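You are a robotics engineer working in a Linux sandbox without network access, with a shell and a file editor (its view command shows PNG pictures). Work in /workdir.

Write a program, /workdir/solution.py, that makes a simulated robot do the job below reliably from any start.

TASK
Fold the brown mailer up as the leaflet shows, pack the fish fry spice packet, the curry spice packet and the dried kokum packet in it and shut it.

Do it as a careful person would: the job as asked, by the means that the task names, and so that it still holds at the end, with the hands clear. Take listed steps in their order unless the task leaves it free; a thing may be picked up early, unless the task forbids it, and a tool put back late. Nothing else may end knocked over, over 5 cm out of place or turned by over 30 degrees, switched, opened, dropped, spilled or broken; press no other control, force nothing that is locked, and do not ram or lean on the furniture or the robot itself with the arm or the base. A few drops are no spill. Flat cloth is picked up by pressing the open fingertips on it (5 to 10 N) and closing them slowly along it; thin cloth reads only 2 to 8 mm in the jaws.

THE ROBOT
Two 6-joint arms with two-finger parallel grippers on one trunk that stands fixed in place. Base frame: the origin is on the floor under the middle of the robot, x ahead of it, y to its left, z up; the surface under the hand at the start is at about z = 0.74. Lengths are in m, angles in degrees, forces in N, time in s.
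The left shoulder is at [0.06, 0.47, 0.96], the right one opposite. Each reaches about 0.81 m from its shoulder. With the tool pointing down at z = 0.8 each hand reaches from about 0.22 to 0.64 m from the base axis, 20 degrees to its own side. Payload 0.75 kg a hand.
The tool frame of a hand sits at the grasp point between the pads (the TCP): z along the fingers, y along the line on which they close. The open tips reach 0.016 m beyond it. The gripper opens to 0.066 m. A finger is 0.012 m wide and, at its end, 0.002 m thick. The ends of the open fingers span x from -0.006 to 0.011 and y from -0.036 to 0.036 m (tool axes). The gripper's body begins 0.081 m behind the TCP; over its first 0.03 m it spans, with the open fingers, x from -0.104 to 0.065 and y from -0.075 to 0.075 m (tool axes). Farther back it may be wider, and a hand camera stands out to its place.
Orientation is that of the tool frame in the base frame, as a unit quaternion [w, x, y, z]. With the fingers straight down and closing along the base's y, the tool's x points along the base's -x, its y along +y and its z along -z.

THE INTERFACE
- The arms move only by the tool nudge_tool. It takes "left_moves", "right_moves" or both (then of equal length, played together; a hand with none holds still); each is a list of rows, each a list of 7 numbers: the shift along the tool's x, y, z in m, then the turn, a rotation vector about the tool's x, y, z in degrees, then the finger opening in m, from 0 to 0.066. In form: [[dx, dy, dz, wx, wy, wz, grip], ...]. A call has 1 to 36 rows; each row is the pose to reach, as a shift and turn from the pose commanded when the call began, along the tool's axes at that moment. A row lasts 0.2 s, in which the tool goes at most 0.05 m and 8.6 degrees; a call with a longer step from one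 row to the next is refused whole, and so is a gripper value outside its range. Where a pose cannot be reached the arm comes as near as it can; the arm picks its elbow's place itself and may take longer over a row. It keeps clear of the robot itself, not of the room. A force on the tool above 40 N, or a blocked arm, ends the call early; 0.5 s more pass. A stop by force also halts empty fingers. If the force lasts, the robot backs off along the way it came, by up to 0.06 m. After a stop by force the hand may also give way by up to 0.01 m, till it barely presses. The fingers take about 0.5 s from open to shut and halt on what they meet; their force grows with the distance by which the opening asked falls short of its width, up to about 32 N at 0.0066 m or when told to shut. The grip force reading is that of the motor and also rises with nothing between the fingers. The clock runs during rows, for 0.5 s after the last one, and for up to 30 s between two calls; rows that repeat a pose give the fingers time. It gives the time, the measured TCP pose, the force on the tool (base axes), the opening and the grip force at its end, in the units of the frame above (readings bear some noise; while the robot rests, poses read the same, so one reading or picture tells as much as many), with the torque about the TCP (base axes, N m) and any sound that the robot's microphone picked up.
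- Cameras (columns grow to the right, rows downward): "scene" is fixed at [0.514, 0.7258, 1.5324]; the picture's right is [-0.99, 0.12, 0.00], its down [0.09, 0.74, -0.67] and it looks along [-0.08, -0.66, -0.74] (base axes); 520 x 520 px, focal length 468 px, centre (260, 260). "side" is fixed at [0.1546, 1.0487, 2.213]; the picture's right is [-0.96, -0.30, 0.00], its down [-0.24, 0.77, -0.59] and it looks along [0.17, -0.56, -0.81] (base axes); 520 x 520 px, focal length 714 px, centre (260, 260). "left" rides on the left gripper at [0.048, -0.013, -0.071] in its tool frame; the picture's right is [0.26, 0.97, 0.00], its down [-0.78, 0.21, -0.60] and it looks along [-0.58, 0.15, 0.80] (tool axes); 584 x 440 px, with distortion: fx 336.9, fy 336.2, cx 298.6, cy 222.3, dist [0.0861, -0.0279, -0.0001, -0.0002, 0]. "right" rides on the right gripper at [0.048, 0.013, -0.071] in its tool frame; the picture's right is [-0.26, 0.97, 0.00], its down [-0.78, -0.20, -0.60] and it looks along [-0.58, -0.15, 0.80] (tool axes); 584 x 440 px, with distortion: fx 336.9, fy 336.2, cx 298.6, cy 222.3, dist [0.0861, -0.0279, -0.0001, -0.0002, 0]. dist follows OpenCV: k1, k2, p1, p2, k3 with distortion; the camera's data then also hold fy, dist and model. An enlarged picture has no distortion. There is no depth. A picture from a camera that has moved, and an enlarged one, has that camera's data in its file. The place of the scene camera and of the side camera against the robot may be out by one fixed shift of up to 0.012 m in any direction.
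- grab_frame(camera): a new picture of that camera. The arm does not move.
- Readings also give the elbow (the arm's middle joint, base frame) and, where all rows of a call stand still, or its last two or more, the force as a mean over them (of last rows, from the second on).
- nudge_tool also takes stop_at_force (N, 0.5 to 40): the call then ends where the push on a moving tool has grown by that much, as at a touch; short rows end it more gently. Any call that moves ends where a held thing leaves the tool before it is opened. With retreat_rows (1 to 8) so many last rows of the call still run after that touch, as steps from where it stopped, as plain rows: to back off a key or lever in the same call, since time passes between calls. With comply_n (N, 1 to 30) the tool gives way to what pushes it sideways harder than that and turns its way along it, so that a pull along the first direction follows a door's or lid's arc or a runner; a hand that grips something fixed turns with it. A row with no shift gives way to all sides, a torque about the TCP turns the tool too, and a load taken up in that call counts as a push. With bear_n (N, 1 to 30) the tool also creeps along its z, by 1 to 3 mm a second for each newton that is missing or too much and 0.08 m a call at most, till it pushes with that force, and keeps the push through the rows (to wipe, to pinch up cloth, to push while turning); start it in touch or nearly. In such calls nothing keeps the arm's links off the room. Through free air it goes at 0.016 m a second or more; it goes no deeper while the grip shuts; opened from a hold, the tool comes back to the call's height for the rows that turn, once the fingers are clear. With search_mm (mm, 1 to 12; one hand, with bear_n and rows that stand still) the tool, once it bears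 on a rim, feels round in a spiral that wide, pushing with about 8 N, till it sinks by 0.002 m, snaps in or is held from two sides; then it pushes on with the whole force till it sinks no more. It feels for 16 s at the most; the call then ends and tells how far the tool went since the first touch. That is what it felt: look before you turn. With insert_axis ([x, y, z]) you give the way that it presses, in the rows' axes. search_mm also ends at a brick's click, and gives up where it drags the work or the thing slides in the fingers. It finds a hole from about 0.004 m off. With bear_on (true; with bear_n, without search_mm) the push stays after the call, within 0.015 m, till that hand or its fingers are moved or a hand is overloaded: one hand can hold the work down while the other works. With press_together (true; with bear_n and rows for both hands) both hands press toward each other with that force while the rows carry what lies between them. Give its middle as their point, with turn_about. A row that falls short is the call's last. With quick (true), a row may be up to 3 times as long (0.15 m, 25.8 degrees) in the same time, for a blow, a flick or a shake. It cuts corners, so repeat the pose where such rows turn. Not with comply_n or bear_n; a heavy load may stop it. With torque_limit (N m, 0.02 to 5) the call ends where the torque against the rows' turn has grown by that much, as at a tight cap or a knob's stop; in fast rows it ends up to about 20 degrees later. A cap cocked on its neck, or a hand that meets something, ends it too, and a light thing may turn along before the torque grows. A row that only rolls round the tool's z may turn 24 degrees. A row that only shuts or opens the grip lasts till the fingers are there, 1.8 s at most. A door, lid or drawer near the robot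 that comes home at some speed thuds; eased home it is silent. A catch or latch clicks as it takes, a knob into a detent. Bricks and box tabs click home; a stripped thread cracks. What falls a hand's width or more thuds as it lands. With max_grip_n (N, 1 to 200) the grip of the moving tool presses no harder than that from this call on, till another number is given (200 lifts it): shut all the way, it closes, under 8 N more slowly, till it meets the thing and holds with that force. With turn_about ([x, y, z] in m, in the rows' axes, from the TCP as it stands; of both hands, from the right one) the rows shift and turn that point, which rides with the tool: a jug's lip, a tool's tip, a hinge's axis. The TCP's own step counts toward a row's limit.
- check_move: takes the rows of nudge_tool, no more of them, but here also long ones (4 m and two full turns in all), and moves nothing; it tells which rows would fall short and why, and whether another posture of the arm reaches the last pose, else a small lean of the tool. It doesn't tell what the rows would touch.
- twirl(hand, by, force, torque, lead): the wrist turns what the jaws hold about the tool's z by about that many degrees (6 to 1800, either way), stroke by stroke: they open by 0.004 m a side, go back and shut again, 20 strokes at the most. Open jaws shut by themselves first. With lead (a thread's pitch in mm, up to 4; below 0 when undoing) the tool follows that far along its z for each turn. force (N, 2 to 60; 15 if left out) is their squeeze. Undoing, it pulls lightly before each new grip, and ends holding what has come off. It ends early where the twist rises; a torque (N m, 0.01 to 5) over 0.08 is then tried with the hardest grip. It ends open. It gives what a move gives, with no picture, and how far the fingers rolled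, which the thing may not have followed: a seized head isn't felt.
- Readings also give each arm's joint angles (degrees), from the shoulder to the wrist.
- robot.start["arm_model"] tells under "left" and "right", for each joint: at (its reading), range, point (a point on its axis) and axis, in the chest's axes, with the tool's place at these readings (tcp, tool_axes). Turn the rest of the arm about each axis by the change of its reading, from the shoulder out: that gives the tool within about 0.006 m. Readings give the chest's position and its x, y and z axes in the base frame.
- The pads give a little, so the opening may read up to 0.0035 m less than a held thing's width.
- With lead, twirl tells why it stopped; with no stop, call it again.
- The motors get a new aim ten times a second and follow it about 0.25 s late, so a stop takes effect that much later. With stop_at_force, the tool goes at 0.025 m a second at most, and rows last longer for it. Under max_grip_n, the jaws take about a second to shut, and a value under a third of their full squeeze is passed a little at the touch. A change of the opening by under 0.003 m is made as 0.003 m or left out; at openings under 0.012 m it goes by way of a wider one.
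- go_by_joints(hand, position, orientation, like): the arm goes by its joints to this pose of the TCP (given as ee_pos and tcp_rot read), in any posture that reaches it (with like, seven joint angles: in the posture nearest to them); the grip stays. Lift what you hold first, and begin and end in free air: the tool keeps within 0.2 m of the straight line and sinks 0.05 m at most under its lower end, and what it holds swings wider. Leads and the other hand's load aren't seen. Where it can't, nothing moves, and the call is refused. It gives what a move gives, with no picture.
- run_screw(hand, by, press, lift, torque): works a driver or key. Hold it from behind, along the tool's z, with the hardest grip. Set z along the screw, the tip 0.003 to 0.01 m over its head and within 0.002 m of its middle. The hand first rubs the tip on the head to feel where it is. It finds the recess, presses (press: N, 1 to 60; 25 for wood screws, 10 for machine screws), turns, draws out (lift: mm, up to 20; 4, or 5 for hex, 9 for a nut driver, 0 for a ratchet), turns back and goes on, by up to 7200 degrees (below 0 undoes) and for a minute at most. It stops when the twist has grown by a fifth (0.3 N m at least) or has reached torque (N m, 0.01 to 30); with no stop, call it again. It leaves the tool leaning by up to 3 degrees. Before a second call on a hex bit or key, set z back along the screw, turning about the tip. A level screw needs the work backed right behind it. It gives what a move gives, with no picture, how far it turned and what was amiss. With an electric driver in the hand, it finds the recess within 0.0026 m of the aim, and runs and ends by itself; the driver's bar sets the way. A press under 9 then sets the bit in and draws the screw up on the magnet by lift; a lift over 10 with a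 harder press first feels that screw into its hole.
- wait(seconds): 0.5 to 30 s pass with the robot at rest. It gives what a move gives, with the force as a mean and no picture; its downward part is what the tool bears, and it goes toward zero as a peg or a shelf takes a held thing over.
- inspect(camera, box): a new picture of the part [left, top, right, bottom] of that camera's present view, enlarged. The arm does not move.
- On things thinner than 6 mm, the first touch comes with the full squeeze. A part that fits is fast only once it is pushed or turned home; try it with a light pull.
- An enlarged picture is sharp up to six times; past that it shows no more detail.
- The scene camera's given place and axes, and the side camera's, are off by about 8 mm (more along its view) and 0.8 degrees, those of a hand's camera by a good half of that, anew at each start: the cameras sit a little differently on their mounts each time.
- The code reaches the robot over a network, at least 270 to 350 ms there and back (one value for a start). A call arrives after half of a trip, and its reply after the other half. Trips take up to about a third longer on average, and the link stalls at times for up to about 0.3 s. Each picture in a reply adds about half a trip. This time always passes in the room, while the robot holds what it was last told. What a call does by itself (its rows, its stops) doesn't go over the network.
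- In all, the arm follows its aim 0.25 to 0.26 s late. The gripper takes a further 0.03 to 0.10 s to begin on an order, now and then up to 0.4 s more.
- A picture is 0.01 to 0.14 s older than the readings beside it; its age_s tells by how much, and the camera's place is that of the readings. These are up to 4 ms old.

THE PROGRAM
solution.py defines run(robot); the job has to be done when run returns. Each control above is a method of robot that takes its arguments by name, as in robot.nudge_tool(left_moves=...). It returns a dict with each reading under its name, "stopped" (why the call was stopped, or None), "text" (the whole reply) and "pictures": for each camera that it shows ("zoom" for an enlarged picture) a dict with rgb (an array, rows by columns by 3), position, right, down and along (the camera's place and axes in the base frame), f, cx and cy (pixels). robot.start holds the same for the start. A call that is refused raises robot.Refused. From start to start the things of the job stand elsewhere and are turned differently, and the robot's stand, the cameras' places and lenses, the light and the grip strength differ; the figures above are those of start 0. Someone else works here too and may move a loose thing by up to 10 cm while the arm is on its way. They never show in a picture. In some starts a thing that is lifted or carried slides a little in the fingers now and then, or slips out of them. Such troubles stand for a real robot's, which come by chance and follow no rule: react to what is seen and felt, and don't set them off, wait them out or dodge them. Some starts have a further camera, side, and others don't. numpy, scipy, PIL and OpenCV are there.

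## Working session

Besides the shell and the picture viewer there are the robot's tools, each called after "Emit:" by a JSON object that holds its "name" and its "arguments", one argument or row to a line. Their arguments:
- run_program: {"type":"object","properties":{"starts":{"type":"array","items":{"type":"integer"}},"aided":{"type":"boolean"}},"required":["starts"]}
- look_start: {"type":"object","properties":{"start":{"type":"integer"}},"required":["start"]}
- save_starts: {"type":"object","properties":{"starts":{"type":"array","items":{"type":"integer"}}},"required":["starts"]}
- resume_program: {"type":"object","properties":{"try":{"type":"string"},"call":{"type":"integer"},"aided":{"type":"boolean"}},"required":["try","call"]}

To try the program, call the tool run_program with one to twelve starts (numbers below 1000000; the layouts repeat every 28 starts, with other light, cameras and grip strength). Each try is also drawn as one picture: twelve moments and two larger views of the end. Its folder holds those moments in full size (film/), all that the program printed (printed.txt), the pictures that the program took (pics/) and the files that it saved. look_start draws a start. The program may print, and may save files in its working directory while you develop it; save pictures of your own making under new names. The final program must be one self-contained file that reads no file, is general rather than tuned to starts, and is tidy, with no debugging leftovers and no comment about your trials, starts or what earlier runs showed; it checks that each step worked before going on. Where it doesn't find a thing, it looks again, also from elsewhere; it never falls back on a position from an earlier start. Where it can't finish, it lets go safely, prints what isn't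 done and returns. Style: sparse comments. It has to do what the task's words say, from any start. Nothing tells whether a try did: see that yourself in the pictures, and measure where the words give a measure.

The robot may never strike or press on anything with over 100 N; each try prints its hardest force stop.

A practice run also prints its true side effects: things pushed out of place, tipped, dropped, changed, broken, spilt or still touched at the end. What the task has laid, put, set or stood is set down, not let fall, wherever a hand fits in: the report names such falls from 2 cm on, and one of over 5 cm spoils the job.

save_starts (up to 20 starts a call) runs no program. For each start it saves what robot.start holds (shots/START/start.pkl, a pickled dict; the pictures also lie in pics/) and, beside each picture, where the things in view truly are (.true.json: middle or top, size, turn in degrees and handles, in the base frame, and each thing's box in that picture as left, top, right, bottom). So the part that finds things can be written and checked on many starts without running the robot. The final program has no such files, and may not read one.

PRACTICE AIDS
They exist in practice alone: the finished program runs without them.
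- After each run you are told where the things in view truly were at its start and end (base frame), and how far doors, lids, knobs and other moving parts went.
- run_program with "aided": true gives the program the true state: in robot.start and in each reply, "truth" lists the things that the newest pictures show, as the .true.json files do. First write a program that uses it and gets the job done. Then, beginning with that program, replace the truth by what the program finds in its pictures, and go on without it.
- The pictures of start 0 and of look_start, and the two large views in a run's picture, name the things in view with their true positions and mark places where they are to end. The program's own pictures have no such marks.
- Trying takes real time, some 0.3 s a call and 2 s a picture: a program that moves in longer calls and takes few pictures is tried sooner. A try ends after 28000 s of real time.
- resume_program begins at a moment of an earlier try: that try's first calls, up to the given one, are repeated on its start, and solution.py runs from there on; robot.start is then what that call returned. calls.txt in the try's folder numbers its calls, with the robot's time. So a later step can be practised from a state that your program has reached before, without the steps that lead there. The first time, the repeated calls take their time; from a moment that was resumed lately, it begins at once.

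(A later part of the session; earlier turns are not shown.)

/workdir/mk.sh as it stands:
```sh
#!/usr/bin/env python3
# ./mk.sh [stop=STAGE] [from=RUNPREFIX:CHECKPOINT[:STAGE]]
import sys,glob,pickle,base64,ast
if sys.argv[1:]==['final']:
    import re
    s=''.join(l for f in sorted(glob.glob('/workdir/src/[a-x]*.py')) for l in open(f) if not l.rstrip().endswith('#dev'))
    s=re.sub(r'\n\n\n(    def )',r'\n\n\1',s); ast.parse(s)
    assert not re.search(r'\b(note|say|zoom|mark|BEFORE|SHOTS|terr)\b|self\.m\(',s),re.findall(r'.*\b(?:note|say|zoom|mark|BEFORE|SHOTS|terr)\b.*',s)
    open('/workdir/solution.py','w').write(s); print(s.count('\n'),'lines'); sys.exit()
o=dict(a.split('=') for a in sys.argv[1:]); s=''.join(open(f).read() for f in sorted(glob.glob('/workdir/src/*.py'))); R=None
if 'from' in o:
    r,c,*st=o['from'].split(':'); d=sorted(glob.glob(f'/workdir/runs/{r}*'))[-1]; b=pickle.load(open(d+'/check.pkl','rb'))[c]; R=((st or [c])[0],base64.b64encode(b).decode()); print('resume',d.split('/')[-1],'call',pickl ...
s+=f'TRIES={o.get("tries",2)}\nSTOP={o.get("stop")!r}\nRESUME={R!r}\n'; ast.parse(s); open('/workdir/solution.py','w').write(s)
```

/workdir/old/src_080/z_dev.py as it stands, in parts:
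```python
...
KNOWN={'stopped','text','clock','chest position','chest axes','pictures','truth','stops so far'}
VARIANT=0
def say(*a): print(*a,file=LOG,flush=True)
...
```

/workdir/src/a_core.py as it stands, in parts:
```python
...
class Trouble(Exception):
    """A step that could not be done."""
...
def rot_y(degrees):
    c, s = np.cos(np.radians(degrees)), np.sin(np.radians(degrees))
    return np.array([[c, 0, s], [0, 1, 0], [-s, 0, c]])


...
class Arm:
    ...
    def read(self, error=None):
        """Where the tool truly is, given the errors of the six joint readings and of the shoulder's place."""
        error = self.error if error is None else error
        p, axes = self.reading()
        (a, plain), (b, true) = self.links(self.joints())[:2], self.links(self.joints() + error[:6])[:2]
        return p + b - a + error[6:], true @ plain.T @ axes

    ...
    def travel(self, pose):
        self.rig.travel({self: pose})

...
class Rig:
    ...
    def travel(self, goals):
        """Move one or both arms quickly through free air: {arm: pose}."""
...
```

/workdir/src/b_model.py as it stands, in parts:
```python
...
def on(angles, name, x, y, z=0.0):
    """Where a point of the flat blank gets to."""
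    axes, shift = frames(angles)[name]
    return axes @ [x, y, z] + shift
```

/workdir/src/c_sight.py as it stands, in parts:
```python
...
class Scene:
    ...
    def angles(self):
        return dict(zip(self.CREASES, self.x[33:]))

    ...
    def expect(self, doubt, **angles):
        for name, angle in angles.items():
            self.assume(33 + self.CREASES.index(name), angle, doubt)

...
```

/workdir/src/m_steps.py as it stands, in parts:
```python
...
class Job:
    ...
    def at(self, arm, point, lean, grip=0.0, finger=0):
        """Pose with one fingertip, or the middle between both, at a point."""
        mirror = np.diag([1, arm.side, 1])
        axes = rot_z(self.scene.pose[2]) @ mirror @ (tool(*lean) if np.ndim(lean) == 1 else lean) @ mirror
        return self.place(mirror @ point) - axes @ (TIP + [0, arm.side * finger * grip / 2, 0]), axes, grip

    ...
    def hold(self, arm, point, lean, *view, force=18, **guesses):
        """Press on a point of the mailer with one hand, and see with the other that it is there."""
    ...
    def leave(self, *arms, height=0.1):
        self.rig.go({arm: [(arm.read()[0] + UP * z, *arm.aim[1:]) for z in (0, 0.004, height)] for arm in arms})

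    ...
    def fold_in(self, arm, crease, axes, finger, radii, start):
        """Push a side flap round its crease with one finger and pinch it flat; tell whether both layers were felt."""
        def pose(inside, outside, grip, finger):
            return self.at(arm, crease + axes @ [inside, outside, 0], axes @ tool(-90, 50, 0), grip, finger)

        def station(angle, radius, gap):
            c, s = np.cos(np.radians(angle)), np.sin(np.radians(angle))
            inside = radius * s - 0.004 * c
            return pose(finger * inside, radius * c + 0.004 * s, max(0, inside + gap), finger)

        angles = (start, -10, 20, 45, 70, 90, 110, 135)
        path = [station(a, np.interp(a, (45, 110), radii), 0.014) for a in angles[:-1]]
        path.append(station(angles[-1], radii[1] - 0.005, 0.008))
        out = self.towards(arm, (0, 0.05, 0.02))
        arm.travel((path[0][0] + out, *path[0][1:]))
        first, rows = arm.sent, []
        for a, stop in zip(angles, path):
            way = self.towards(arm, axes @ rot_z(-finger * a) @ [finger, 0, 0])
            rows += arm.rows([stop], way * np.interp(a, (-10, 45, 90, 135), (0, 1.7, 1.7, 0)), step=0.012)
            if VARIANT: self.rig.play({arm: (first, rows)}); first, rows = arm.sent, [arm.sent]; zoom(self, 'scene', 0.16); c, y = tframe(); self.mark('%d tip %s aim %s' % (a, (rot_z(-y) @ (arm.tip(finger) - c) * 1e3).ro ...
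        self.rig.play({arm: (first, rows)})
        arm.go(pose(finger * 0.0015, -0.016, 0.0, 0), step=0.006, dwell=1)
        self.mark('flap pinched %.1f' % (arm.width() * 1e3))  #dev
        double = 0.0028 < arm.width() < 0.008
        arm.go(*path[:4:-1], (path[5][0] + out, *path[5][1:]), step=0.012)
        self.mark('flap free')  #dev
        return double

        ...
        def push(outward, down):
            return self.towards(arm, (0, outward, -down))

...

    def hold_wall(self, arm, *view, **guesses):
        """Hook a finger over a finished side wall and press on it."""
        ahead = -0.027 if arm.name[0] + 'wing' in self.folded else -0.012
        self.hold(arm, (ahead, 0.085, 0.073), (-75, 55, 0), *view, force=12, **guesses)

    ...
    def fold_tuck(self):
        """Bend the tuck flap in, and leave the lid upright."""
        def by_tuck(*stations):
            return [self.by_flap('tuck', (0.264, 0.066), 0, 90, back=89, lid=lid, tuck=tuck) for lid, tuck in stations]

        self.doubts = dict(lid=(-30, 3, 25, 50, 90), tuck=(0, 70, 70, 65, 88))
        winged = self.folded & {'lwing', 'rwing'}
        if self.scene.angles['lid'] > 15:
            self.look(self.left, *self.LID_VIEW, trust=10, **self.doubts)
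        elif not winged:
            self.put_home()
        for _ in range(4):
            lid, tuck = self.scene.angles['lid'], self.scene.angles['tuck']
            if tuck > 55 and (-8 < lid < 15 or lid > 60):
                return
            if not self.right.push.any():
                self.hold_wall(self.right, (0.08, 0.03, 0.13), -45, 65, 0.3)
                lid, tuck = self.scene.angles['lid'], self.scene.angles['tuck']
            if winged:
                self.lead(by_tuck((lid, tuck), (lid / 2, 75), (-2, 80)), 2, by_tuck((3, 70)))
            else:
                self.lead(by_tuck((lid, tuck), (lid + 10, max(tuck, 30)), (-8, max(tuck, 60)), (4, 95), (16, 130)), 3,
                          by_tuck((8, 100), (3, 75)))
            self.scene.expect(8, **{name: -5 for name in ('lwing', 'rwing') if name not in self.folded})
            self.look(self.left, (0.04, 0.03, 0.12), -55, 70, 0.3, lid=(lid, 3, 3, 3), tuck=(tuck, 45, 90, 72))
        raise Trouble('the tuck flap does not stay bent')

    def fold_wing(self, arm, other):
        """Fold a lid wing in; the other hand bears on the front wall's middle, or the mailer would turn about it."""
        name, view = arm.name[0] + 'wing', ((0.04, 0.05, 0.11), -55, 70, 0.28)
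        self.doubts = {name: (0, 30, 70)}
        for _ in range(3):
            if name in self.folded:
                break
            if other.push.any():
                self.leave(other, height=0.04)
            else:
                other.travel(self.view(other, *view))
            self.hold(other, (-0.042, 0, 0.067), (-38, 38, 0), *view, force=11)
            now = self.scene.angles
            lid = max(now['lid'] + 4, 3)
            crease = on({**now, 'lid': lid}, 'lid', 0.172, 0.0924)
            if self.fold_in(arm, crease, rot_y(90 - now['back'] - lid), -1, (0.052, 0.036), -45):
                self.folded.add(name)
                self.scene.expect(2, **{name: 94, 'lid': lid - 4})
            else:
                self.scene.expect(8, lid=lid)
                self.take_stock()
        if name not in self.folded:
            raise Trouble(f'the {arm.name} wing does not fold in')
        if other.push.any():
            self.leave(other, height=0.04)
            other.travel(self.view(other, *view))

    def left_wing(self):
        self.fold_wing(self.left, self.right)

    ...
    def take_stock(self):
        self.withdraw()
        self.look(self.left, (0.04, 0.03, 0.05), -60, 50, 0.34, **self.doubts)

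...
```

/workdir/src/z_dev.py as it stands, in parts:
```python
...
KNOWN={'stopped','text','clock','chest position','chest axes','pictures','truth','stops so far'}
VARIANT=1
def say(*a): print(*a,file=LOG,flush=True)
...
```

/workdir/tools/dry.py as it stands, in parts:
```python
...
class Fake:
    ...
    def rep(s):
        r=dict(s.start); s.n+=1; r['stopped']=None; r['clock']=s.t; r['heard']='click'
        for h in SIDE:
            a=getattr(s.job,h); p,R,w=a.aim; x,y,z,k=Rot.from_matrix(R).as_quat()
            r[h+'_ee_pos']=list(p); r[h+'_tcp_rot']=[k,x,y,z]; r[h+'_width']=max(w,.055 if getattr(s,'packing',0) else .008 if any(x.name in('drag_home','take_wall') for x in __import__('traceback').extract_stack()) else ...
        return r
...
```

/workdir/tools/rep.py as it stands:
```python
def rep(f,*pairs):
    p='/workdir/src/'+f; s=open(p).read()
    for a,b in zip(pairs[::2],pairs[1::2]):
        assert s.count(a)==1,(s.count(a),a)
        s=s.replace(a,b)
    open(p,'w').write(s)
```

```bash
cd /workdir && cat > sn <<'E'
#!/bin/bash
sed -E 's/(front|lbe|lfe|lin|lout|ltop|rbe|rfe|rin|rout|rtop|back)=[0-9]+(\([0-9]+\))?\??( |$)//g' $1 | cut -c1-${2:-170}
E
chmod +x sn; ./sn runs/086_start25/log.txt | grep -v '^[0-9]* [0-9]*s [lr] .*w[2-5][0-9]\.'
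```

```text
## 317 628s >> left_wing
318 630s r [322   9 873] [ 0 -1  2] F [ 0  0 -2] w0.0  | 330 103 -1 2/0 lid=2 lwing=-3 rwing=-8 tuck=74
319 634s r [284 105 913] [0 0 2] F [-2 -5  0] w0.0  | 330 103 -1 2/0 lid=2 lwing=-3 rwing=-8 tuck=74
320 635s r [283 104 834] [-1 -1  2] F [0 0 1] w0.0  | 330 103 -1 2/0 lid=2 tuck=74
321 637s r [284 103 825] [-1 -2  0] F [ 1 -1 16] w0.0  | 330 103 -1 2/0 lid=2 tuck=74
322 638s l [278 271 923] [-2  1 -2] F [ 0 -1  1] w65.5  | 330 103 -1 2/0 lid=2 lwing=-3 tuck=74
## 323 look l 78/m-103 1 7 1.5 lid=3(2) tuck=74(74) lwing=7(-3) rwing=-7
## hold off [0. 0. 3.]
324 641s l [403 303 899] [0 1 0] F [-2  0  1] w0.0  | 330 103 -1 2/0 lid=2 lwing=-3 tuck=74
325 643s l [406 252 879] [0 0 0] F [-3  1  0] w0.0  | 330 103 -1 2/0 lid=2 lwing=-3 tuck=74
## 327 -45 tip [ 83. 135. 127.] aim [ 86. 126. 127.] | 330 103 -1 2/0 lid=2 lwing=-3 tuck=74
328 646s l [379 267 876] [0 0 0] F [ 3 -1 -2] w0.0  | 330 103 0 2/0 lid=2 lwing=4 tuck=74
## 330 -10 tip [ 57. 152. 124.] aim [ 60. 143. 124.] | 330 103 0 2/0 lid=2 lwing=5 tuck=74
## 333 20 tip [ 29. 150. 120.] aim [ 32. 142. 120.] | 330 103 0 2/0 lid=7 lwing=22 tuck=74
## 336 45 tip [  9. 139. 117.] aim [ 11. 132. 117.] | 330 103 0 2/0 lid=9 lwing=42 tuck=74
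## 339 70 tip [  3. 119. 117.] aim [  4. 112. 117.] | 330 103 0 2/0 lid=8 lwing=66 tuck=74
## 342 90 tip [  4. 103. 117.] aim [  6.  96. 117.] | 330 103 -1 2/0 lid=6 lwing=87 tuck=74
## 345 110 tip [ 11.  92. 118.] aim [ 12.  84. 118.] | 330 103 -1 2/0 lwing=104 tuck=74
## 348 135 tip [ 23.  83. 118.] aim [ 24.  75. 118.] | 330 103 -1 2/0 lwing=122 tuck=74
350 666s l [366 198 874] [-3 -1  0] F [-2  0 -1] w3.9  | 330 102 0 2/0 lid=7 lwing=172 tuck=74
## 350 flap pinched 3.9 | 330 102 0 2/0 lid=7 lwing=172 tuck=74
## 351 flap free | 330 102 -1 2/0 lid=3 lwing=94 tuck=74
352 670s r [284 103 865] [0 0 2] F [ 0  0 -2] w0.0  | 329 102 -1 2/0 lid=3 lwing=94 tuck=74
353 672s r [266 -80 922] [ 2  0 -2] F [1 4 0] w66.0  | 329 102 -1 2/0 lid=3 lwing=94 rwing=-8 tuck=74
## 353 672s >> right_wing
354 674s l [275 265 923] [-1  2 -1] F [ 3 -1  1] w65.5  | 329 102 -1 2/0 lwing=94 rwing=-8 tuck=74
355 677s l [283 112 913] [0 0 2] F [0 2 0] w0.0  | 329 102 -1 2/0 lid=3 lwing=94 rwing=-8 tuck=74
356 678s l [281 113 833] [-2  1  1] F [ 1 -1  1] w0.0  | 329 102 -1 2/0 lid=3 lwing=94 tuck=74
357 680s l [283 112 829] [0 0 4] F [-1  1 19] w0.0  | 329 102 -1 2/0 lid=3 lwing=94 tuck=74
358 681s l [280 112 829] [-2  0  0] F [ 2 -4  7] w0.0  | 329 102 0 2/0 lid=3 lwing=94 tuck=74
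359 682s r [265 -81 923] [ 1 -1 -2] F [ 2  1 -1] w66.0  | 329 102 0 2/1 lid=3 lwing=94 tuck=74
## 360 look r 87/m72 2 5 1.2 lid=3(3) tuck=77(74) lwing=91(94)? rwing=-5
## hold off [-3.  3.  7.]
361 686s r [428 -77 901] [ 1 -2  2] F [-2 -1  1] w0.0  | 329 102 0 2/0 lid=3 lwing=94 rwing=-8 tuck=74
362 688s r [423 -26 881] [-1 -1  2] F [-2 -3  2] w0.0  | 329 102 0 2/0 lid=3 lwing=94 rwing=-8 tuck=74
## 364 -45 tip [  90. -121.  128.] aim [  85. -127.  128.] | 329 102 0 2/0 lid=3 lwing=94 rwing=-8 tuck=74
365 691s r [399 -45 876] [ 1 -1  1] F [ 3  3 -1] w0.0  | 329 102 0 2/0 lid=3 lwing=94 rwing=-3 tuck=74
## 367 -10 tip [  66. -139.  124.] aim [  61. -144.  124.] | 329 102 0 2/0 lid=3 lwing=94 rwing=-3 tuck=74
## 370 20 tip [  39. -139.  121.] aim [  33. -144.  121.] | 328 102 0 2/1 lid=11 lwing=94 rwing=12 tuck=74
## 373 45 tip [  20. -130.  119.] aim [  13. -134.  119.] | 328 102 1 2/2 lid=13 lwing=94 rwing=30 tuck=74
## 376 70 tip [  12. -109.  118.] aim [   6. -114.  118.] | 328 102 1 2/2 lid=12 lwing=94 rwing=60 tuck=74
## 379 90 tip [ 13. -95. 119.] aim [  7. -99. 119.] | 328 103 0 2/1 lid=5 lwing=94 rwing=89 tuck=74
## 382 110 tip [ 17. -82. 119.] aim [ 12. -85. 119.] | 328 103 -1 2/0 lwing=94 rwing=106 tuck=74
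## 385 135 tip [ 29. -71. 120.] aim [ 23. -75. 120.] | 328 103 -1 2/0 lid=-4 rwing=126 tuck=74
387 710s r [377  24 875] [-3  1  1] F [-3 -3  0] w4.2  | 328 103 -1 2/0 lid=5 lwing=94 rwing=172 tuck=74
## 387 flap pinched 4.2 | 328 103 -1 2/0 lid=5 lwing=94 rwing=172 tuck=74
## 388 flap free | 328 103 -1 2/0 lid=3 lwing=94 rwing=93 tuck=74
389 715s l [280 113 869] [0 0 0] F [ 1 -1 -2] w0.0  | 327 104 -1 2/0 lid=3 lwing=94 rwing=93 tuck=74
390 718s l [273 262 924] [-1  0 -1] F [ 2 -2  0] w65.8  | 327 104 -1 2/0 lid=3 lwing=74 rwing=93 tuck=73
391 720s r [ 299 -222  979] [-1 -2 -1] F [ 1  2 -1] w65.8  | 327 104 -1 2/0 lid=3 lwing=74 rwing=93 tuck=73
## 392 720s >> shut
```

```bash
cd /workdir && python3 - <<'E'
exec(open('/workdir/tools/rep.py').read())
s=open('/workdir/src/m_steps.py').read()
a=s.index('    def fold_wing(self'); b=s.index('    def left_wing(self')
s=s[:a]+'''    def fold_wing(self, arm, other):
        """Fold a lid wing in; the other hand bears on the front wall's middle, or the mailer would turn about it."""
        def stand_by():
            if other.push.any():
                self.leave(other, height=0.04)
            other.travel(self.at(other, (-0.065, 0.17, 0.15), lean))

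        name, lean = arm.name[0] + 'wing', (-38, 38, 0)
        if name in self.folded:
            return
        self.doubts = {name: (0, 30, 70)}
        for _ in range(3):
            stand_by()
            self.hold(other, (-0.042, 0, 0.067), lean, (0.04, 0.05, 0.11), -55, 70, 0.28, force=11)
            now = self.scene.angles
            lid = max(now['lid'] + 4, 3)
            crease = on({**now, 'lid': lid}, 'lid', 0.172, 0.0924)
            if self.fold_in(arm, crease, rot_y(90 - now['back'] - lid), -1, (0.052, 0.036), -45):
                self.folded.add(name)
                self.scene.expect(2, **{name: 94, 'lid': lid - 4})
                return stand_by()
            self.scene.expect(8, lid=lid)
            self.take_stock()
        raise Trouble(f'the {arm.name} wing does not fold in')

'''+s[b:]
s=''.join(l for l in s.splitlines(True) if 'if VARIANT' not in l)
open('/workdir/src/m_steps.py','w').write(s)
rep('z_dev.py','VARIANT=1','VARIANT=0')
rep('m_steps.py',"""        winged = self.folded & {'lwing', 'rwing'}
""","""        winged = max(self.scene.angles['lwing'], self.scene.angles['rwing']) > 50
""")
rep('m_steps.py',"""2, by_tuck((3, 70)))
""","""2, by_tuck((3, 70)))
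                self.folded -= {'lwing', 'rwing'}
""")
rep('m_steps.py',"""            self.scene.expect(8, **{name: -5 for name in ('lwing', 'rwing') if name not in self.folded})
""","""                self.scene.expect(8, lwing=-5, rwing=-5)
""")
rep('m_steps.py',"""    def hold_wall(self, arm, *view, **guesses):
        \"\"\"Hook a finger over a finished side wall and press on it.\"\"\"
        ahead = -0.027 if arm.name[0] + 'wing' in self.folded else -0.012
""","""    def hold_wall(self, arm, *view, **guesses):
        \"\"\"Hook a finger over a finished side wall and press on it.\"\"\"
        ahead = -0.027 if self.scene.angles[arm.name[0] + 'wing'] > 50 else -0.012
""")
E
grep -n "def fold_tuck" -A30 src/m_steps.py; ./mk.sh; python3 tools/dry.py all
```

```text
713:    def fold_tuck(self):
714-        """Bend the tuck flap in, and leave the lid upright."""
715-        def by_tuck(*stations):
716-            return [self.by_flap('tuck', (0.264, 0.066), 0, 90, back=89, lid=lid, tuck=tuck) for lid, tuck in stations]
717-
718-        self.doubts = dict(lid=(-30, 3, 25, 50, 90), tuck=(0, 70, 70, 65, 88))
719-        winged = max(self.scene.angles['lwing'], self.scene.angles['rwing']) > 50
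720-        if self.scene.angles['lid'] > 15:
721-            self.look(self.left, *self.LID_VIEW, trust=10, **self.doubts)
722-        elif not winged:
723-            self.put_home()
724-        for _ in range(4):
725-            lid, tuck = self.scene.angles['lid'], self.scene.angles['tuck']
726-            if tuck > 55 and (-8 < lid < 15 or lid > 60):
727-                return
728-            if not self.right.push.any():
729-                self.hold_wall(self.right, (0.08, 0.03, 0.13), -45, 65, 0.3)
730-                lid, tuck = self.scene.angles['lid'], self.scene.angles['tuck']
731-            if winged:
732-                self.lead(by_tuck((lid, tuck), (lid / 2, 75), (-2, 80)), 2, by_tuck((3, 70)))
733-                self.folded -= {'lwing', 'rwing'}
734-            else:
735-                self.lead(by_tuck((lid, tuck), (lid + 10, max(tuck, 30)), (-8, max(tuck, 60)), (4, 95), (16, 130)), 3,
736-                          by_tuck((8, 100), (3, 75)))
737-                self.scene.expect(8, lwing=-5, rwing=-5)
738-            self.look(self.left, (0.04, 0.03, 0.12), -55, 70, 0.3, lid=(lid, 3, 3, 3), tuck=(tuck, 45, 90, 72))
739-        raise Trouble('the tuck flap does not stay bent')
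740-
741-    def fold_wing(self, arm, other):
742-        """Fold a lid wing in; the other hand bears on the front wall's middle, or the mailer would turn about it."""
743-        def stand_by():
0 281 calls 633 s  25x LEAN right 3.5 -4.0 [0.35 0.01 0.82] {('front_wall', 1106, 'l', 'hands'): -3, ('right_latch', 1371, 'r', 'hands'): -1}
```

Emit:
{"name": "run_program", "arguments": {
  "starts": [6,13,53,48,43,47,29,31,32,36,37,38],
  "aided": true
}}

```text
start 6: the program ran to its end; ended at 672 s after 335 calls; force stops 0; side effects: spice mailer left side is still touched; spice mailer left inner is still touched; picture: runs/087_start6/film.png
truly, at the start (base frame, m): brown mailer middle [0.376, 0.271, 0.741], turned -112.0 degrees; fish fry spice packet middle [0.43, -0.269, 0.752], turned -79.0 degrees; brown mailer inside top [0.38, 0.27, 0.743], turned -112.0 degrees; curry spice packet middle [0.524, -0.255, 0.752], turned -86.0 degrees; dried kokum packet middle [0.618, -0.241, 0.752], turned -80.0 degrees; brown mailer right inner wall middle [0.295, 0.068, 0.741], turned to 0.0 degrees (shut 90.0, open 0.0); brown mailer right outer wall middle [0.324, 0.141, 0.741], turned to -0.0 degrees (shut 90.0, open 0.0); brown mailer right front ear middle [0.25, 0.189, 0.741], turned to -0.0 degrees (shut 90.0, open 0.0); brown mailer right wall top middle [0.309, 0.104, 0.741], turned to 0.0 degrees (shut 90.0, open 0.0); narrow parcel tray middle [0.524, -0.255, 0.745], turned -82.0 degrees; brown mailer right back ear middle [0.411, 0.125, 0.741], turned to 0.0 degrees (shut 90.0, open 0.0); brown mailer front wall middle [0.294, 0.304, 0.741], turned to 0.0 degrees (shut 90.0, open 0.0); brown mailer back wall middle [0.458, 0.238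, 0.741], turned to -0.0 degrees (shut 90.0, open 0.0); brown mailer right lid wing middle [0.493, 0.096, 0.741], turned to 0.0 degrees (shut 90.0, open 0.0); brown mailer lid middle [0.538, 0.206, 0.741], turned to -0.0 degrees (shut 90.0, open 0.0); brown mailer left front ear middle [0.341, 0.417, 0.741], turned to -0.0 degrees (shut 90.0, open 0.0)
truly, at the end (base frame, m): brown mailer middle [0.383, 0.255, 0.741], turned -92.0 degrees; fish fry spice packet middle [0.43, -0.269, 0.752], turned -79.0 degrees; brown mailer inside top [0.387, 0.255, 0.743], turned -92.0 degrees; curry spice packet middle [0.524, -0.255, 0.752], turned -86.0 degrees; dried kokum packet middle [0.618, -0.241, 0.752], turned -80.0 degrees; brown mailer left inner wall middle [0.386, 0.352, 0.779], turned to 90.7 degrees (shut 90.0, open 0.0); brown mailer left front ear middle [0.358, 0.356, 0.777], turned to 89.5 degrees (shut 90.0, open 0.0); brown mailer left wall top middle [0.387, 0.355, 0.815], turned to 89.7 degrees (shut 90.0, open 0.0); brown mailer left outer wall middle [0.387, 0.358, 0.778], turned to 89.8 degrees (shut 90.0, open 0.0); brown mailer left back ear middle [0.415, 0.354, 0.777], turned to 89.5 degrees (shut 90.0, open 0.0); brown mailer front wall middle [0.332, 0.257, 0.778], turned to 89.9 degrees (shut 90.0, open 0.0); brown mailer left lid wing middle [0.466, 0.371, 0.855], turned to -3.1 degrees (shut 90.0, open 0.0); brown mailer back wall middle [0.435, 0.253, 0.778], turned to 89.5 degrees (shut 90.0, open 0.0); brown mailer lid middle [0.462, 0.252, 0.857], turned to -31.5 degrees (shut 90.0, open 0.0); brown mailer right inner wall middle [0.376, 0.045, 0.767], turned to 0.1 degrees (shut 90.0, open 0.0); brown mailer right front ear middle [0.351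, 0.157, 0.777], turned to 93.1 degrees (shut 90.0, open 0.0)
truly, parts that move: brown mailer right inner wall turns from 90 (shut) to 0 (open) degrees: 0 at the start, -0.3 to 14.1 on the way, 0.1 at the end; brown mailer right outer wall turns from 90 (shut) to 0 (open) degrees: -0 at the start, -0 to 3.6 on the way, 3.4 at the end; brown mailer right front ear turns from 90 (shut) to 0 (open) degrees: -0 at the start, -1.4 to 172 on the way, 93.1 at the end; brown mailer right wall top turns from 90 (shut) to 0 (open) degrees: 0 at the start, -0.2 to 43.1 on the way, 36.2 at the end; brown mailer right back ear turns from 90 (shut) to 0 (open) degrees: 0 at the start, -37.9 to 47.2 on the way, 28.3 at the end; brown mailer front wall turns from 90 (shut) to 0 (open) degrees: 0 at the start, 0 to 130.5 on the way, 89.9 at the end; brown mailer back wall turns from 90 (shut) to 0 (open) degrees: -0 at the start, -0 to 151.1 on the way, 89.5 at the end; brown mailer right lid wing turns from 90 (shut) to 0 (open) degrees: 0 at the start, -23.1 to 0.1 on the way, -8.6 at the end
TROUBLE the right flap stays flat on the table
TROUBLE the right flap stays flat on the table
TROUBLE the right flap stays flat on the table
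FAILED Trouble('the right flap stays flat on the table')

start 13: the program ran to its end; ended at 1021 s after 511 calls; force stops 0; side effects: none; picture: runs/087_start13/film.png
truly, at the start (base frame, m): brown mailer middle [0.31, 0.157, 0.741], turned -105.0 degrees; fish fry spice packet middle [0.359, -0.209, 0.752], turned -75.0 degrees; brown mailer inside top [0.314, 0.156, 0.743], turned -105.0 degrees; curry spice packet middle [0.452, -0.19, 0.752], turned -82.0 degrees; dried kokum packet middle [0.545, -0.17, 0.752], turned -76.0 degrees; brown mailer back wall middle [0.395, 0.133, 0.741], turned to -0.0 degrees (shut 90.0, open 0.0); brown mailer lid middle [0.478, 0.11, 0.741], turned to -0.0 degrees (shut 90.0, open 0.0); brown mailer left back ear middle [0.426, 0.252, 0.741], turned to 0.0 degrees (shut 90.0, open 0.0); brown mailer right back ear middle [0.36, 0.015, 0.741], turned to 0.0 degrees (shut 90.0, open 0.0); narrow parcel tray middle [0.452, -0.19, 0.745], turned -78.0 degrees; brown mailer left lid wing middle [0.509, 0.225, 0.741], turned to 0.0 degrees (shut 90.0, open 0.0); brown mailer right lid wing middle [0.445, -0.004, 0.741], turned to 0.0 degrees (shut 90.0, open 0.0); brown mailer left outer wall middle [0.347, 0.292, 0.741], turned to -0.0 degrees (shut 90.0, open 0.0); brown mailer right outer wall middle [0.272, 0.022, 0.741], turned to -0.0 degrees (shut 90.0, open 0.0); brown mailer front wall middle [0.225, 0.18, 0.741], turned to -0.0 degrees (shut 90.0, open 0.0); brown mailer tuck flap middle [0.558, 0.088, 0.741], turned to -0.0 degrees (shut 90.0, open 0.0)
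truly, at the end (base frame, m): brown mailer middle [0.324, 0.112, 0.741], turned -86.0 degrees; fish fry spice packet middle [0.325, 0.119, 0.751], turned -85.0 degrees; brown mailer inside top [0.328, 0.112, 0.743], turned -86.0 degrees; curry spice packet middle [0.324, 0.113, 0.767], turned -86.0 degrees; dried kokum packet middle [0.324, 0.113, 0.783], turned -86.0 degrees; brown mailer left wall top middle [0.318, 0.212, 0.814], turned to 91.8 degrees (shut 90.0, open 0.0); brown mailer left outer wall middle [0.318, 0.215, 0.778], turned to 89.6 degrees (shut 90.0, open 0.0); brown mailer left lid wing middle [0.321, 0.202, 0.786], turned to 93.5 degrees (shut 90.0, open 0.0); brown mailer left inner wall middle [0.318, 0.208, 0.779], turned to 87.6 degrees (shut 90.0, open 0.0); brown mailer left front ear middle [0.289, 0.21, 0.777], turned to 89.5 degrees (shut 90.0, open 0.0); brown mailer left back ear middle [0.346, 0.214, 0.776], turned to 89.5 degrees (shut 90.0, open 0.0); narrow parcel tray middle [0.452, -0.19, 0.745], turned -78.0 degrees; brown mailer right wall top middle [0.331, 0.012, 0.814], turned to 93.3 degrees (shut 90.0, open 0.0); brown mailer right outer wall middle [0.331, 0.009, 0.778], turned to 89.6 degrees (shut 90.0, open 0.0); brown mailer right front ear middle [0.302, 0.01, 0.777], turned to 89.5 degrees (shut 90.0, open 0.0); brown mailer right inner wall middle [0.33, 0.016, 0.778], turned to 86.1 degrees (shut 90.0, open 0.0)
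truly, parts that move: brown mailer back wall turns from 90 (shut) to 0 (open) degrees: -0 at the start, -0 to 150.8 on the way, 91 at the end; brown mailer lid turns from 90 (shut) to 0 (open) degrees: -0 at the start, -61.3 to 91.5 on the way, 91.5 at the end; brown mailer left back ear turns from 90 (shut) to 0 (open) degrees: 0 at the start, -42.7 to 172 on the way, 89.5 at the end; brown mailer right back ear turns from 90 (shut) to 0 (open) degrees: 0 at the start, -37.9 to 172 on the way, 89.5 at the end; brown mailer left lid wing turns from 90 (shut) to 0 (open) degrees: 0 at the start, -19.1 to 172 on the way, 93.5 at the end; brown mailer right lid wing turns from 90 (shut) to 0 (open) degrees: 0 at the start, -22.7 to 172 on the way, 93 at the end; brown mailer left outer wall turns from 90 (shut) to 0 (open) degrees: -0 at the start, -0 to 90.4 on the way, 89.6 at the end; brown mailer right outer wall turns from 90 (shut) to 0 (open) degrees: -0 at the start, -0.1 to 90.3 on the way, 89.6 at the end
TROUBLE the left side wall does not latch

start 53: the program ran to its end; ended at 861 s after 434 calls; force stops 0; side effects: none; picture: runs/087_start53/film.png
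truly, at the start (base frame, m): brown mailer middle [0.376, 0.14, 0.741], turned -62.0 degrees; fish fry spice packet middle [0.651, -0.174, 0.752], turned 126.0 degrees; brown mailer inside top [0.379, 0.142, 0.743], turned -62.0 degrees; curry spice packet middle [0.571, -0.226, 0.752], turned 119.0 degrees; dried kokum packet middle [0.492, -0.278, 0.752], turned 125.0 degrees; brown mailer front wall middle [0.298, 0.099, 0.741], turned to -0.0 degrees (shut 90.0, open 0.0); brown mailer right front ear middle [0.357, -0.009, 0.741], turned to -0.0 degrees (shut 90.0, open 0.0); brown mailer right inner wall middle [0.479, -0.053, 0.741], turned to 0.0 degrees (shut 90.0, open 0.0); narrow parcel tray middle [0.571, -0.226, 0.745], turned 123.0 degrees; brown mailer left front ear middle [0.241, 0.208, 0.741], turned to -0.0 degrees (shut 90.0, open 0.0); brown mailer right outer wall middle [0.441, 0.017, 0.741], turned to -0.0 degrees (shut 90.0, open 0.0); brown mailer right wall top middle [0.46, -0.018, 0.741], turned to 0.0 degrees (shut 90.0, open 0.0); brown mailer left outer wall middle [0.31, 0.264, 0.741], turned to -0.0 degrees (shut 90.0, open 0.0); brown mailer back wall middle [0.453, 0.182, 0.741], turned to -0.0 degrees (shut 90.0, open 0.0); brown mailer right back ear middle [0.51, 0.073, 0.741], turned to 0.0 degrees (shut 90.0, open 0.0); brown mailer left wall top middle [0.291, 0.299, 0.741], turned to 0.0 degrees (shut 90.0, open 0.0)
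truly, at the end (base frame, m): brown mailer middle [0.297, 0.115, 0.741], turned -102.0 degrees; fish fry spice packet middle [0.3, 0.115, 0.783], turned 79.0 degrees; brown mailer inside top [0.301, 0.114, 0.743], turned -102.0 degrees; curry spice packet middle [0.299, 0.121, 0.751], turned 81.0 degrees; dried kokum packet middle [0.299, 0.112, 0.767], turned 78.0 degrees; brown mailer left wall top middle [0.318, 0.213, 0.814], turned to 91.5 degrees (shut 90.0, open 0.0); brown mailer left front ear middle [0.29, 0.219, 0.777], turned to 89.5 degrees (shut 90.0, open 0.0); brown mailer left outer wall middle [0.319, 0.216, 0.778], turned to 89.6 degrees (shut 90.0, open 0.0); brown mailer left lid wing middle [0.318, 0.202, 0.786], turned to 93.5 degrees (shut 90.0, open 0.0); brown mailer left inner wall middle [0.317, 0.209, 0.779], turned to 87.9 degrees (shut 90.0, open 0.0); brown mailer left back ear middle [0.345, 0.207, 0.776], turned to 89.5 degrees (shut 90.0, open 0.0); brown mailer right wall top middle [0.276, 0.017, 0.814], turned to 93.0 degrees (shut 90.0, open 0.0); brown mailer right back ear middle [0.303, 0.011, 0.776], turned to 89.5 degrees (shut 90.0, open 0.0); brown mailer lid middle [0.297, 0.114, 0.812], turned to 91.4 degrees (shut 90.0, open 0.0); brown mailer right outer wall middle [0.275, 0.013, 0.778], turned to 89.6 degrees (shut 90.0, open 0.0); brown mailer right lid wing middle [0.28, 0.026, 0.786], turned to 94.1 degrees (shut 90.0, open 0.0)
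truly, parts that move: brown mailer front wall turns from 90 (shut) to 0 (open) degrees: -0 at the start, -0 to 127.3 on the way, 89.3 at the end; brown mailer right front ear turns from 90 (shut) to 0 (open) degrees: -0 at the start, -20.4 to 172 on the way, 89.5 at the end; brown mailer right inner wall turns from 90 (shut) to 0 (open) degrees: 0 at the start, 0 to 110.7 on the way, 86.4 at the end; brown mailer left front ear turns from 90 (shut) to 0 (open) degrees: -0 at the start, -0.1 to 172 on the way, 89.5 at the end; brown mailer right outer wall turns from 90 (shut) to 0 (open) degrees: -0 at the start, -0.1 to 90.3 on the way, 89.6 at the end; brown mailer right wall top turns from 90 (shut) to 0 (open) degrees: 0 at the start, -0.3 to 99 on the way, 93 at the end; brown mailer left outer wall turns from 90 (shut) to 0 (open) degrees: -0 at the start, -0 to 90.4 on the way, 89.6 at the end; brown mailer back wall turns from 90 (shut) to 0 (open) degrees: -0 at the start, -0 to 151 on the way, 91 at the end

start 48: the program ran to its end; ended at 738 s after 373 calls; force stops 0; side effects: none; picture: runs/087_start48/film.png
truly, at the start (base frame, m): brown mailer middle [0.38, 0.21, 0.741], turned -78.0 degrees; fish fry spice packet middle [0.288, -0.203, 0.752], turned -95.0 degrees; brown mailer inside top [0.384, 0.21, 0.743], turned -78.0 degrees; curry spice packet middle [0.382, -0.217, 0.752], turned -102.0 degrees; dried kokum packet middle [0.476, -0.23, 0.752], turned -96.0 degrees; narrow parcel tray middle [0.382, -0.217, 0.745], turned -98.0 degrees; brown mailer right inner wall middle [0.425, -0.005, 0.741], turned to 0.0 degrees (shut 90.0, open 0.0); brown mailer right wall top middle [0.417, 0.034, 0.741], turned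 to 0.0 degrees (shut 90.0, open 0.0); brown mailer right front ear middle [0.32, 0.072, 0.741], turned to -0.0 degrees (shut 90.0, open 0.0); brown mailer front wall middle [0.294, 0.192, 0.741], turned to -0.0 degrees (shut 90.0, open 0.0); brown mailer right outer wall middle [0.409, 0.073, 0.741], turned to -0.0 degrees (shut 90.0, open 0.0); brown mailer left front ear middle [0.27, 0.312, 0.741], turned to -0.0 degrees (shut 90.0, open 0.0); brown mailer right back ear middle [0.49, 0.107, 0.741], turned to 0.0 degrees (shut 90.0, open 0.0); brown mailer back wall middle [0.466, 0.228, 0.741], turned to -0.0 degrees (shut 90.0, open 0.0); brown mailer left outer wall middle [0.352, 0.347, 0.741], turned to -0.0 degrees (shut 90.0, open 0.0); brown mailer left wall top middle [0.343, 0.386, 0.741], turned to 0.0 degrees (shut 90.0, open 0.0)
truly, at the end (base frame, m): brown mailer middle [0.294, 0.117, 0.741], turned -104.0 degrees; fish fry spice packet middle [0.296, 0.122, 0.751], turned -102.0 degrees; brown mailer inside top [0.297, 0.116, 0.743], turned -104.0 degrees; curry spice packet middle [0.294, 0.113, 0.767], turned -102.0 degrees; dried kokum packet middle [0.296, 0.117, 0.783], turned -104.0 degrees; brown mailer left wall top middle [0.318, 0.214, 0.814], turned to 91.5 degrees (shut 90.0, open 0.0); narrow parcel tray middle [0.382, -0.217, 0.745], turned -98.0 degrees; brown mailer left front ear middle [0.29, 0.221, 0.777], turned to 89.5 degrees (shut 90.0, open 0.0); brown mailer left outer wall middle [0.319, 0.218, 0.778], turned to 89.6 degrees (shut 90.0, open 0.0); brown mailer left lid wing middle [0.318, 0.204, 0.786], turned to 94.0 degrees (shut 90.0, open 0.0); brown mailer left inner wall middle [0.317, 0.211, 0.779], turned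 to 87.9 degrees (shut 90.0, open 0.0); brown mailer left back ear middle [0.345, 0.207, 0.776], turned to 89.5 degrees (shut 90.0, open 0.0); brown mailer right wall top middle [0.269, 0.02, 0.814], turned to 93.6 degrees (shut 90.0, open 0.0); brown mailer lid middle [0.294, 0.117, 0.812], turned to 91.5 degrees (shut 90.0, open 0.0); brown mailer right back ear middle [0.296, 0.013, 0.776], turned to 89.5 degrees (shut 90.0, open 0.0); brown mailer right outer wall middle [0.268, 0.017, 0.778], turned to 89.6 degrees (shut 90.0, open 0.0)
truly, parts that move: brown mailer right inner wall turns from 90 (shut) to 0 (open) degrees: 0 at the start, -0.2 to 111.7 on the way, 85.7 at the end; brown mailer right wall top turns from 90 (shut) to 0 (open) degrees: 0 at the start, -0.2 to 98.9 on the way, 93.6 at the end; brown mailer right front ear turns from 90 (shut) to 0 (open) degrees: -0 at the start, -8.5 to 172 on the way, 89.5 at the end; brown mailer front wall turns from 90 (shut) to 0 (open) degrees: -0 at the start, -0 to 139.2 on the way, 89.3 at the end; brown mailer right outer wall turns from 90 (shut) to 0 (open) degrees: -0 at the start, -0.1 to 90.3 on the way, 89.6 at the end; brown mailer left front ear turns from 90 (shut) to 0 (open) degrees: -0 at the start, -10.5 to 172 on the way, 89.5 at the end; brown mailer right back ear turns from 90 (shut) to 0 (open) degrees: 0 at the start, -35 to 172 on the way, 89.5 at the end; brown mailer back wall turns from 90 (shut) to 0 (open) degrees: -0 at the start, -0 to 150.5 on the way, 91 at the end

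start 43: the program ran to its end; ended at 752 s after 385 calls; force stops 0; side effects: none; picture: runs/087_start43/film.png
truly, at the start (base frame, m): brown mailer middle [0.278, 0.075, 0.741], turned -78.0 degrees; fish fry spice packet middle [0.325, -0.292, 0.752], turned -112.0 degrees; brown mailer inside top [0.282, 0.076, 0.743], turned -78.0 degrees; curry spice packet middle [0.411, -0.332, 0.752], turned -119.0 degrees; dried kokum packet middle [0.497, -0.372, 0.752], turned -113.0 degrees; brown mailer right back ear middle [0.389, -0.026, 0.741], turned to 0.0 degrees (shut 90.0, open 0.0); brown mailer right outer wall middle [0.308, -0.061, 0.741], turned to -0.0 degrees (shut 90.0, open 0.0); brown mailer back wall middle [0.364, 0.094, 0.741], turned to -0.0 degrees (shut 90.0, open 0.0); narrow parcel tray middle [0.411, -0.332, 0.745], turned -115.0 degrees; brown mailer right wall top middle [0.317, -0.1, 0.741], turned to 0.0 degrees (shut 90.0, open 0.0); brown mailer right lid wing middle [0.473, -0.003, 0.741], turned to 0.0 degrees (shut 90.0, open 0.0); brown mailer lid middle [0.448, 0.113, 0.741], turned to -0.0 degrees (shut 90.0, open 0.0); brown mailer right inner wall middle [0.325, -0.138, 0.741], turned to 0.0 degrees (shut 90.0, open 0.0); brown mailer right front ear middle [0.22, -0.063, 0.741], turned to -0.0 degrees (shut 90.0, open 0.0); brown mailer front wall middle [0.192, 0.056, 0.741], turned to -0.0 degrees (shut 90.0, open 0.0); brown mailer left back ear middle [0.336, 0.214, 0.741], turned to 0.0 degrees (shut 90.0, open 0.0)
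truly, at the end (base frame, m): brown mailer middle [0.327, 0.131, 0.741], turned -84.0 degrees; fish fry spice packet middle [0.326, 0.134, 0.751], turned -84.0 degrees; brown mailer inside top [0.331, 0.131, 0.743], turned -84.0 degrees; curry spice packet middle [0.327, 0.131, 0.767], turned -83.0 degrees; dried kokum packet middle [0.326, 0.127, 0.783], turned -83.0 degrees; brown mailer left wall top middle [0.316, 0.23, 0.814], turned to 91.0 degrees (shut 90.0, open 0.0); brown mailer left outer wall middle [0.315, 0.234, 0.778], turned to 89.6 degrees (shut 90.0, open 0.0); brown mailer left lid wing middle [0.319, 0.221, 0.786], turned to 94.1 degrees (shut 90.0, open 0.0); brown mailer left inner wall middle [0.316, 0.227, 0.779], turned to 88.5 degrees (shut 90.0, open 0.0); brown mailer left back ear middle [0.344, 0.233, 0.776], turned to 89.5 degrees (shut 90.0, open 0.0); brown mailer left front ear middle [0.287, 0.227, 0.777], turned to 89.5 degrees (shut 90.0, open 0.0); narrow parcel tray middle [0.411, -0.332, 0.745], turned -115.0 degrees; brown mailer lid middle [0.327, 0.131, 0.812], turned to 91.4 degrees (shut 90.0, open 0.0); brown mailer right wall top middle [0.338, 0.031, 0.814], turned to 92.9 degrees (shut 90.0, open 0.0); brown mailer right front ear middle [0.309, 0.028, 0.777], turned to 89.5 degrees (shut 90.0, open 0.0); brown mailer right outer wall middle [0.338, 0.028, 0.778], turned to 89.6 degrees (shut 90.0, open 0.0)
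truly, parts that move: brown mailer right back ear turns from 90 (shut) to 0 (open) degrees: 0 at the start, -36.9 to 172 on the way, 89.5 at the end; brown mailer right outer wall turns from 90 (shut) to 0 (open) degrees: -0 at the start, -0.1 to 90.3 on the way, 89.6 at the end; brown mailer back wall turns from 90 (shut) to 0 (open) degrees: -0 at the start, -0 to 150.8 on the way, 91 at the end; brown mailer right wall top turns from 90 (shut) to 0 (open) degrees: 0 at the start, -0.1 to 99 on the way, 92.9 at the end; brown mailer right lid wing turns from 90 (shut) to 0 (open) degrees: 0 at the start, -18.9 to 172 on the way, 93.5 at the end; brown mailer lid turns from 90 (shut) to 0 (open) degrees: -0 at the start, -62.8 to 91.5 on the way, 91.4 at the end; brown mailer right inner wall turns from 90 (shut) to 0 (open) degrees: 0 at the start, 0 to 110.7 on the way, 86.3 at the end; brown mailer right front ear turns from 90 (shut) to 0 (open) degrees: -0 at the start, -10.4 to 172 on the way, 89.5 at the end
TROUBLE the right hand cannot reach [0.46 0.12 0.77]

start 47: the program ran to its end; ended at 663 s after 332 calls; force stops 1, the hardest at 42 N; side effects: spice mailer left side is still touched; spice mailer left inner is still touched; picture: runs/087_start47/film.png
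truly, at the start (base frame, m): brown mailer middle [0.308, 0.117, 0.741], turned -106.0 degrees; fish fry spice packet middle [0.413, -0.238, 0.752], turned 163.0 degrees; brown mailer inside top [0.312, 0.116, 0.743], turned -106.0 degrees; curry spice packet middle [0.38, -0.327, 0.752], turned 156.0 degrees; dried kokum packet middle [0.347, -0.416, 0.752], turned 162.0 degrees; brown mailer right outer wall middle [0.269, -0.018, 0.741], turned to -0.0 degrees (shut 90.0, open 0.0); narrow parcel tray middle [0.38, -0.327, 0.745], turned 160.0 degrees; brown mailer right back ear middle [0.357, -0.025, 0.741], turned to 0.0 degrees (shut 90.0, open 0.0); brown mailer right wall top middle [0.258, -0.056, 0.741], turned to 0.0 degrees (shut 90.0, open 0.0); brown mailer right front ear middle [0.191, 0.023, 0.741], turned to -0.0 degrees (shut 90.0, open 0.0); brown mailer back wall middle [0.393, 0.092, 0.741], turned to -0.0 degrees (shut 90.0, open 0.0); brown mailer right inner wall middle [0.247, -0.093, 0.741], turned to 0.0 degrees (shut 90.0, open 0.0); brown mailer front wall middle [0.224, 0.141, 0.741], turned to -0.0 degrees (shut 90.0, open 0.0); brown mailer right lid wing middle [0.441, -0.046, 0.741], turned to 0.0 degrees (shut 90.0, open 0.0); brown mailer lid middle [0.476, 0.068, 0.741], turned to -0.0 degrees (shut 90.0, open 0.0); brown mailer left back ear middle [0.426, 0.21, 0.741], turned to 0.0 degrees (shut 90.0, open 0.0)
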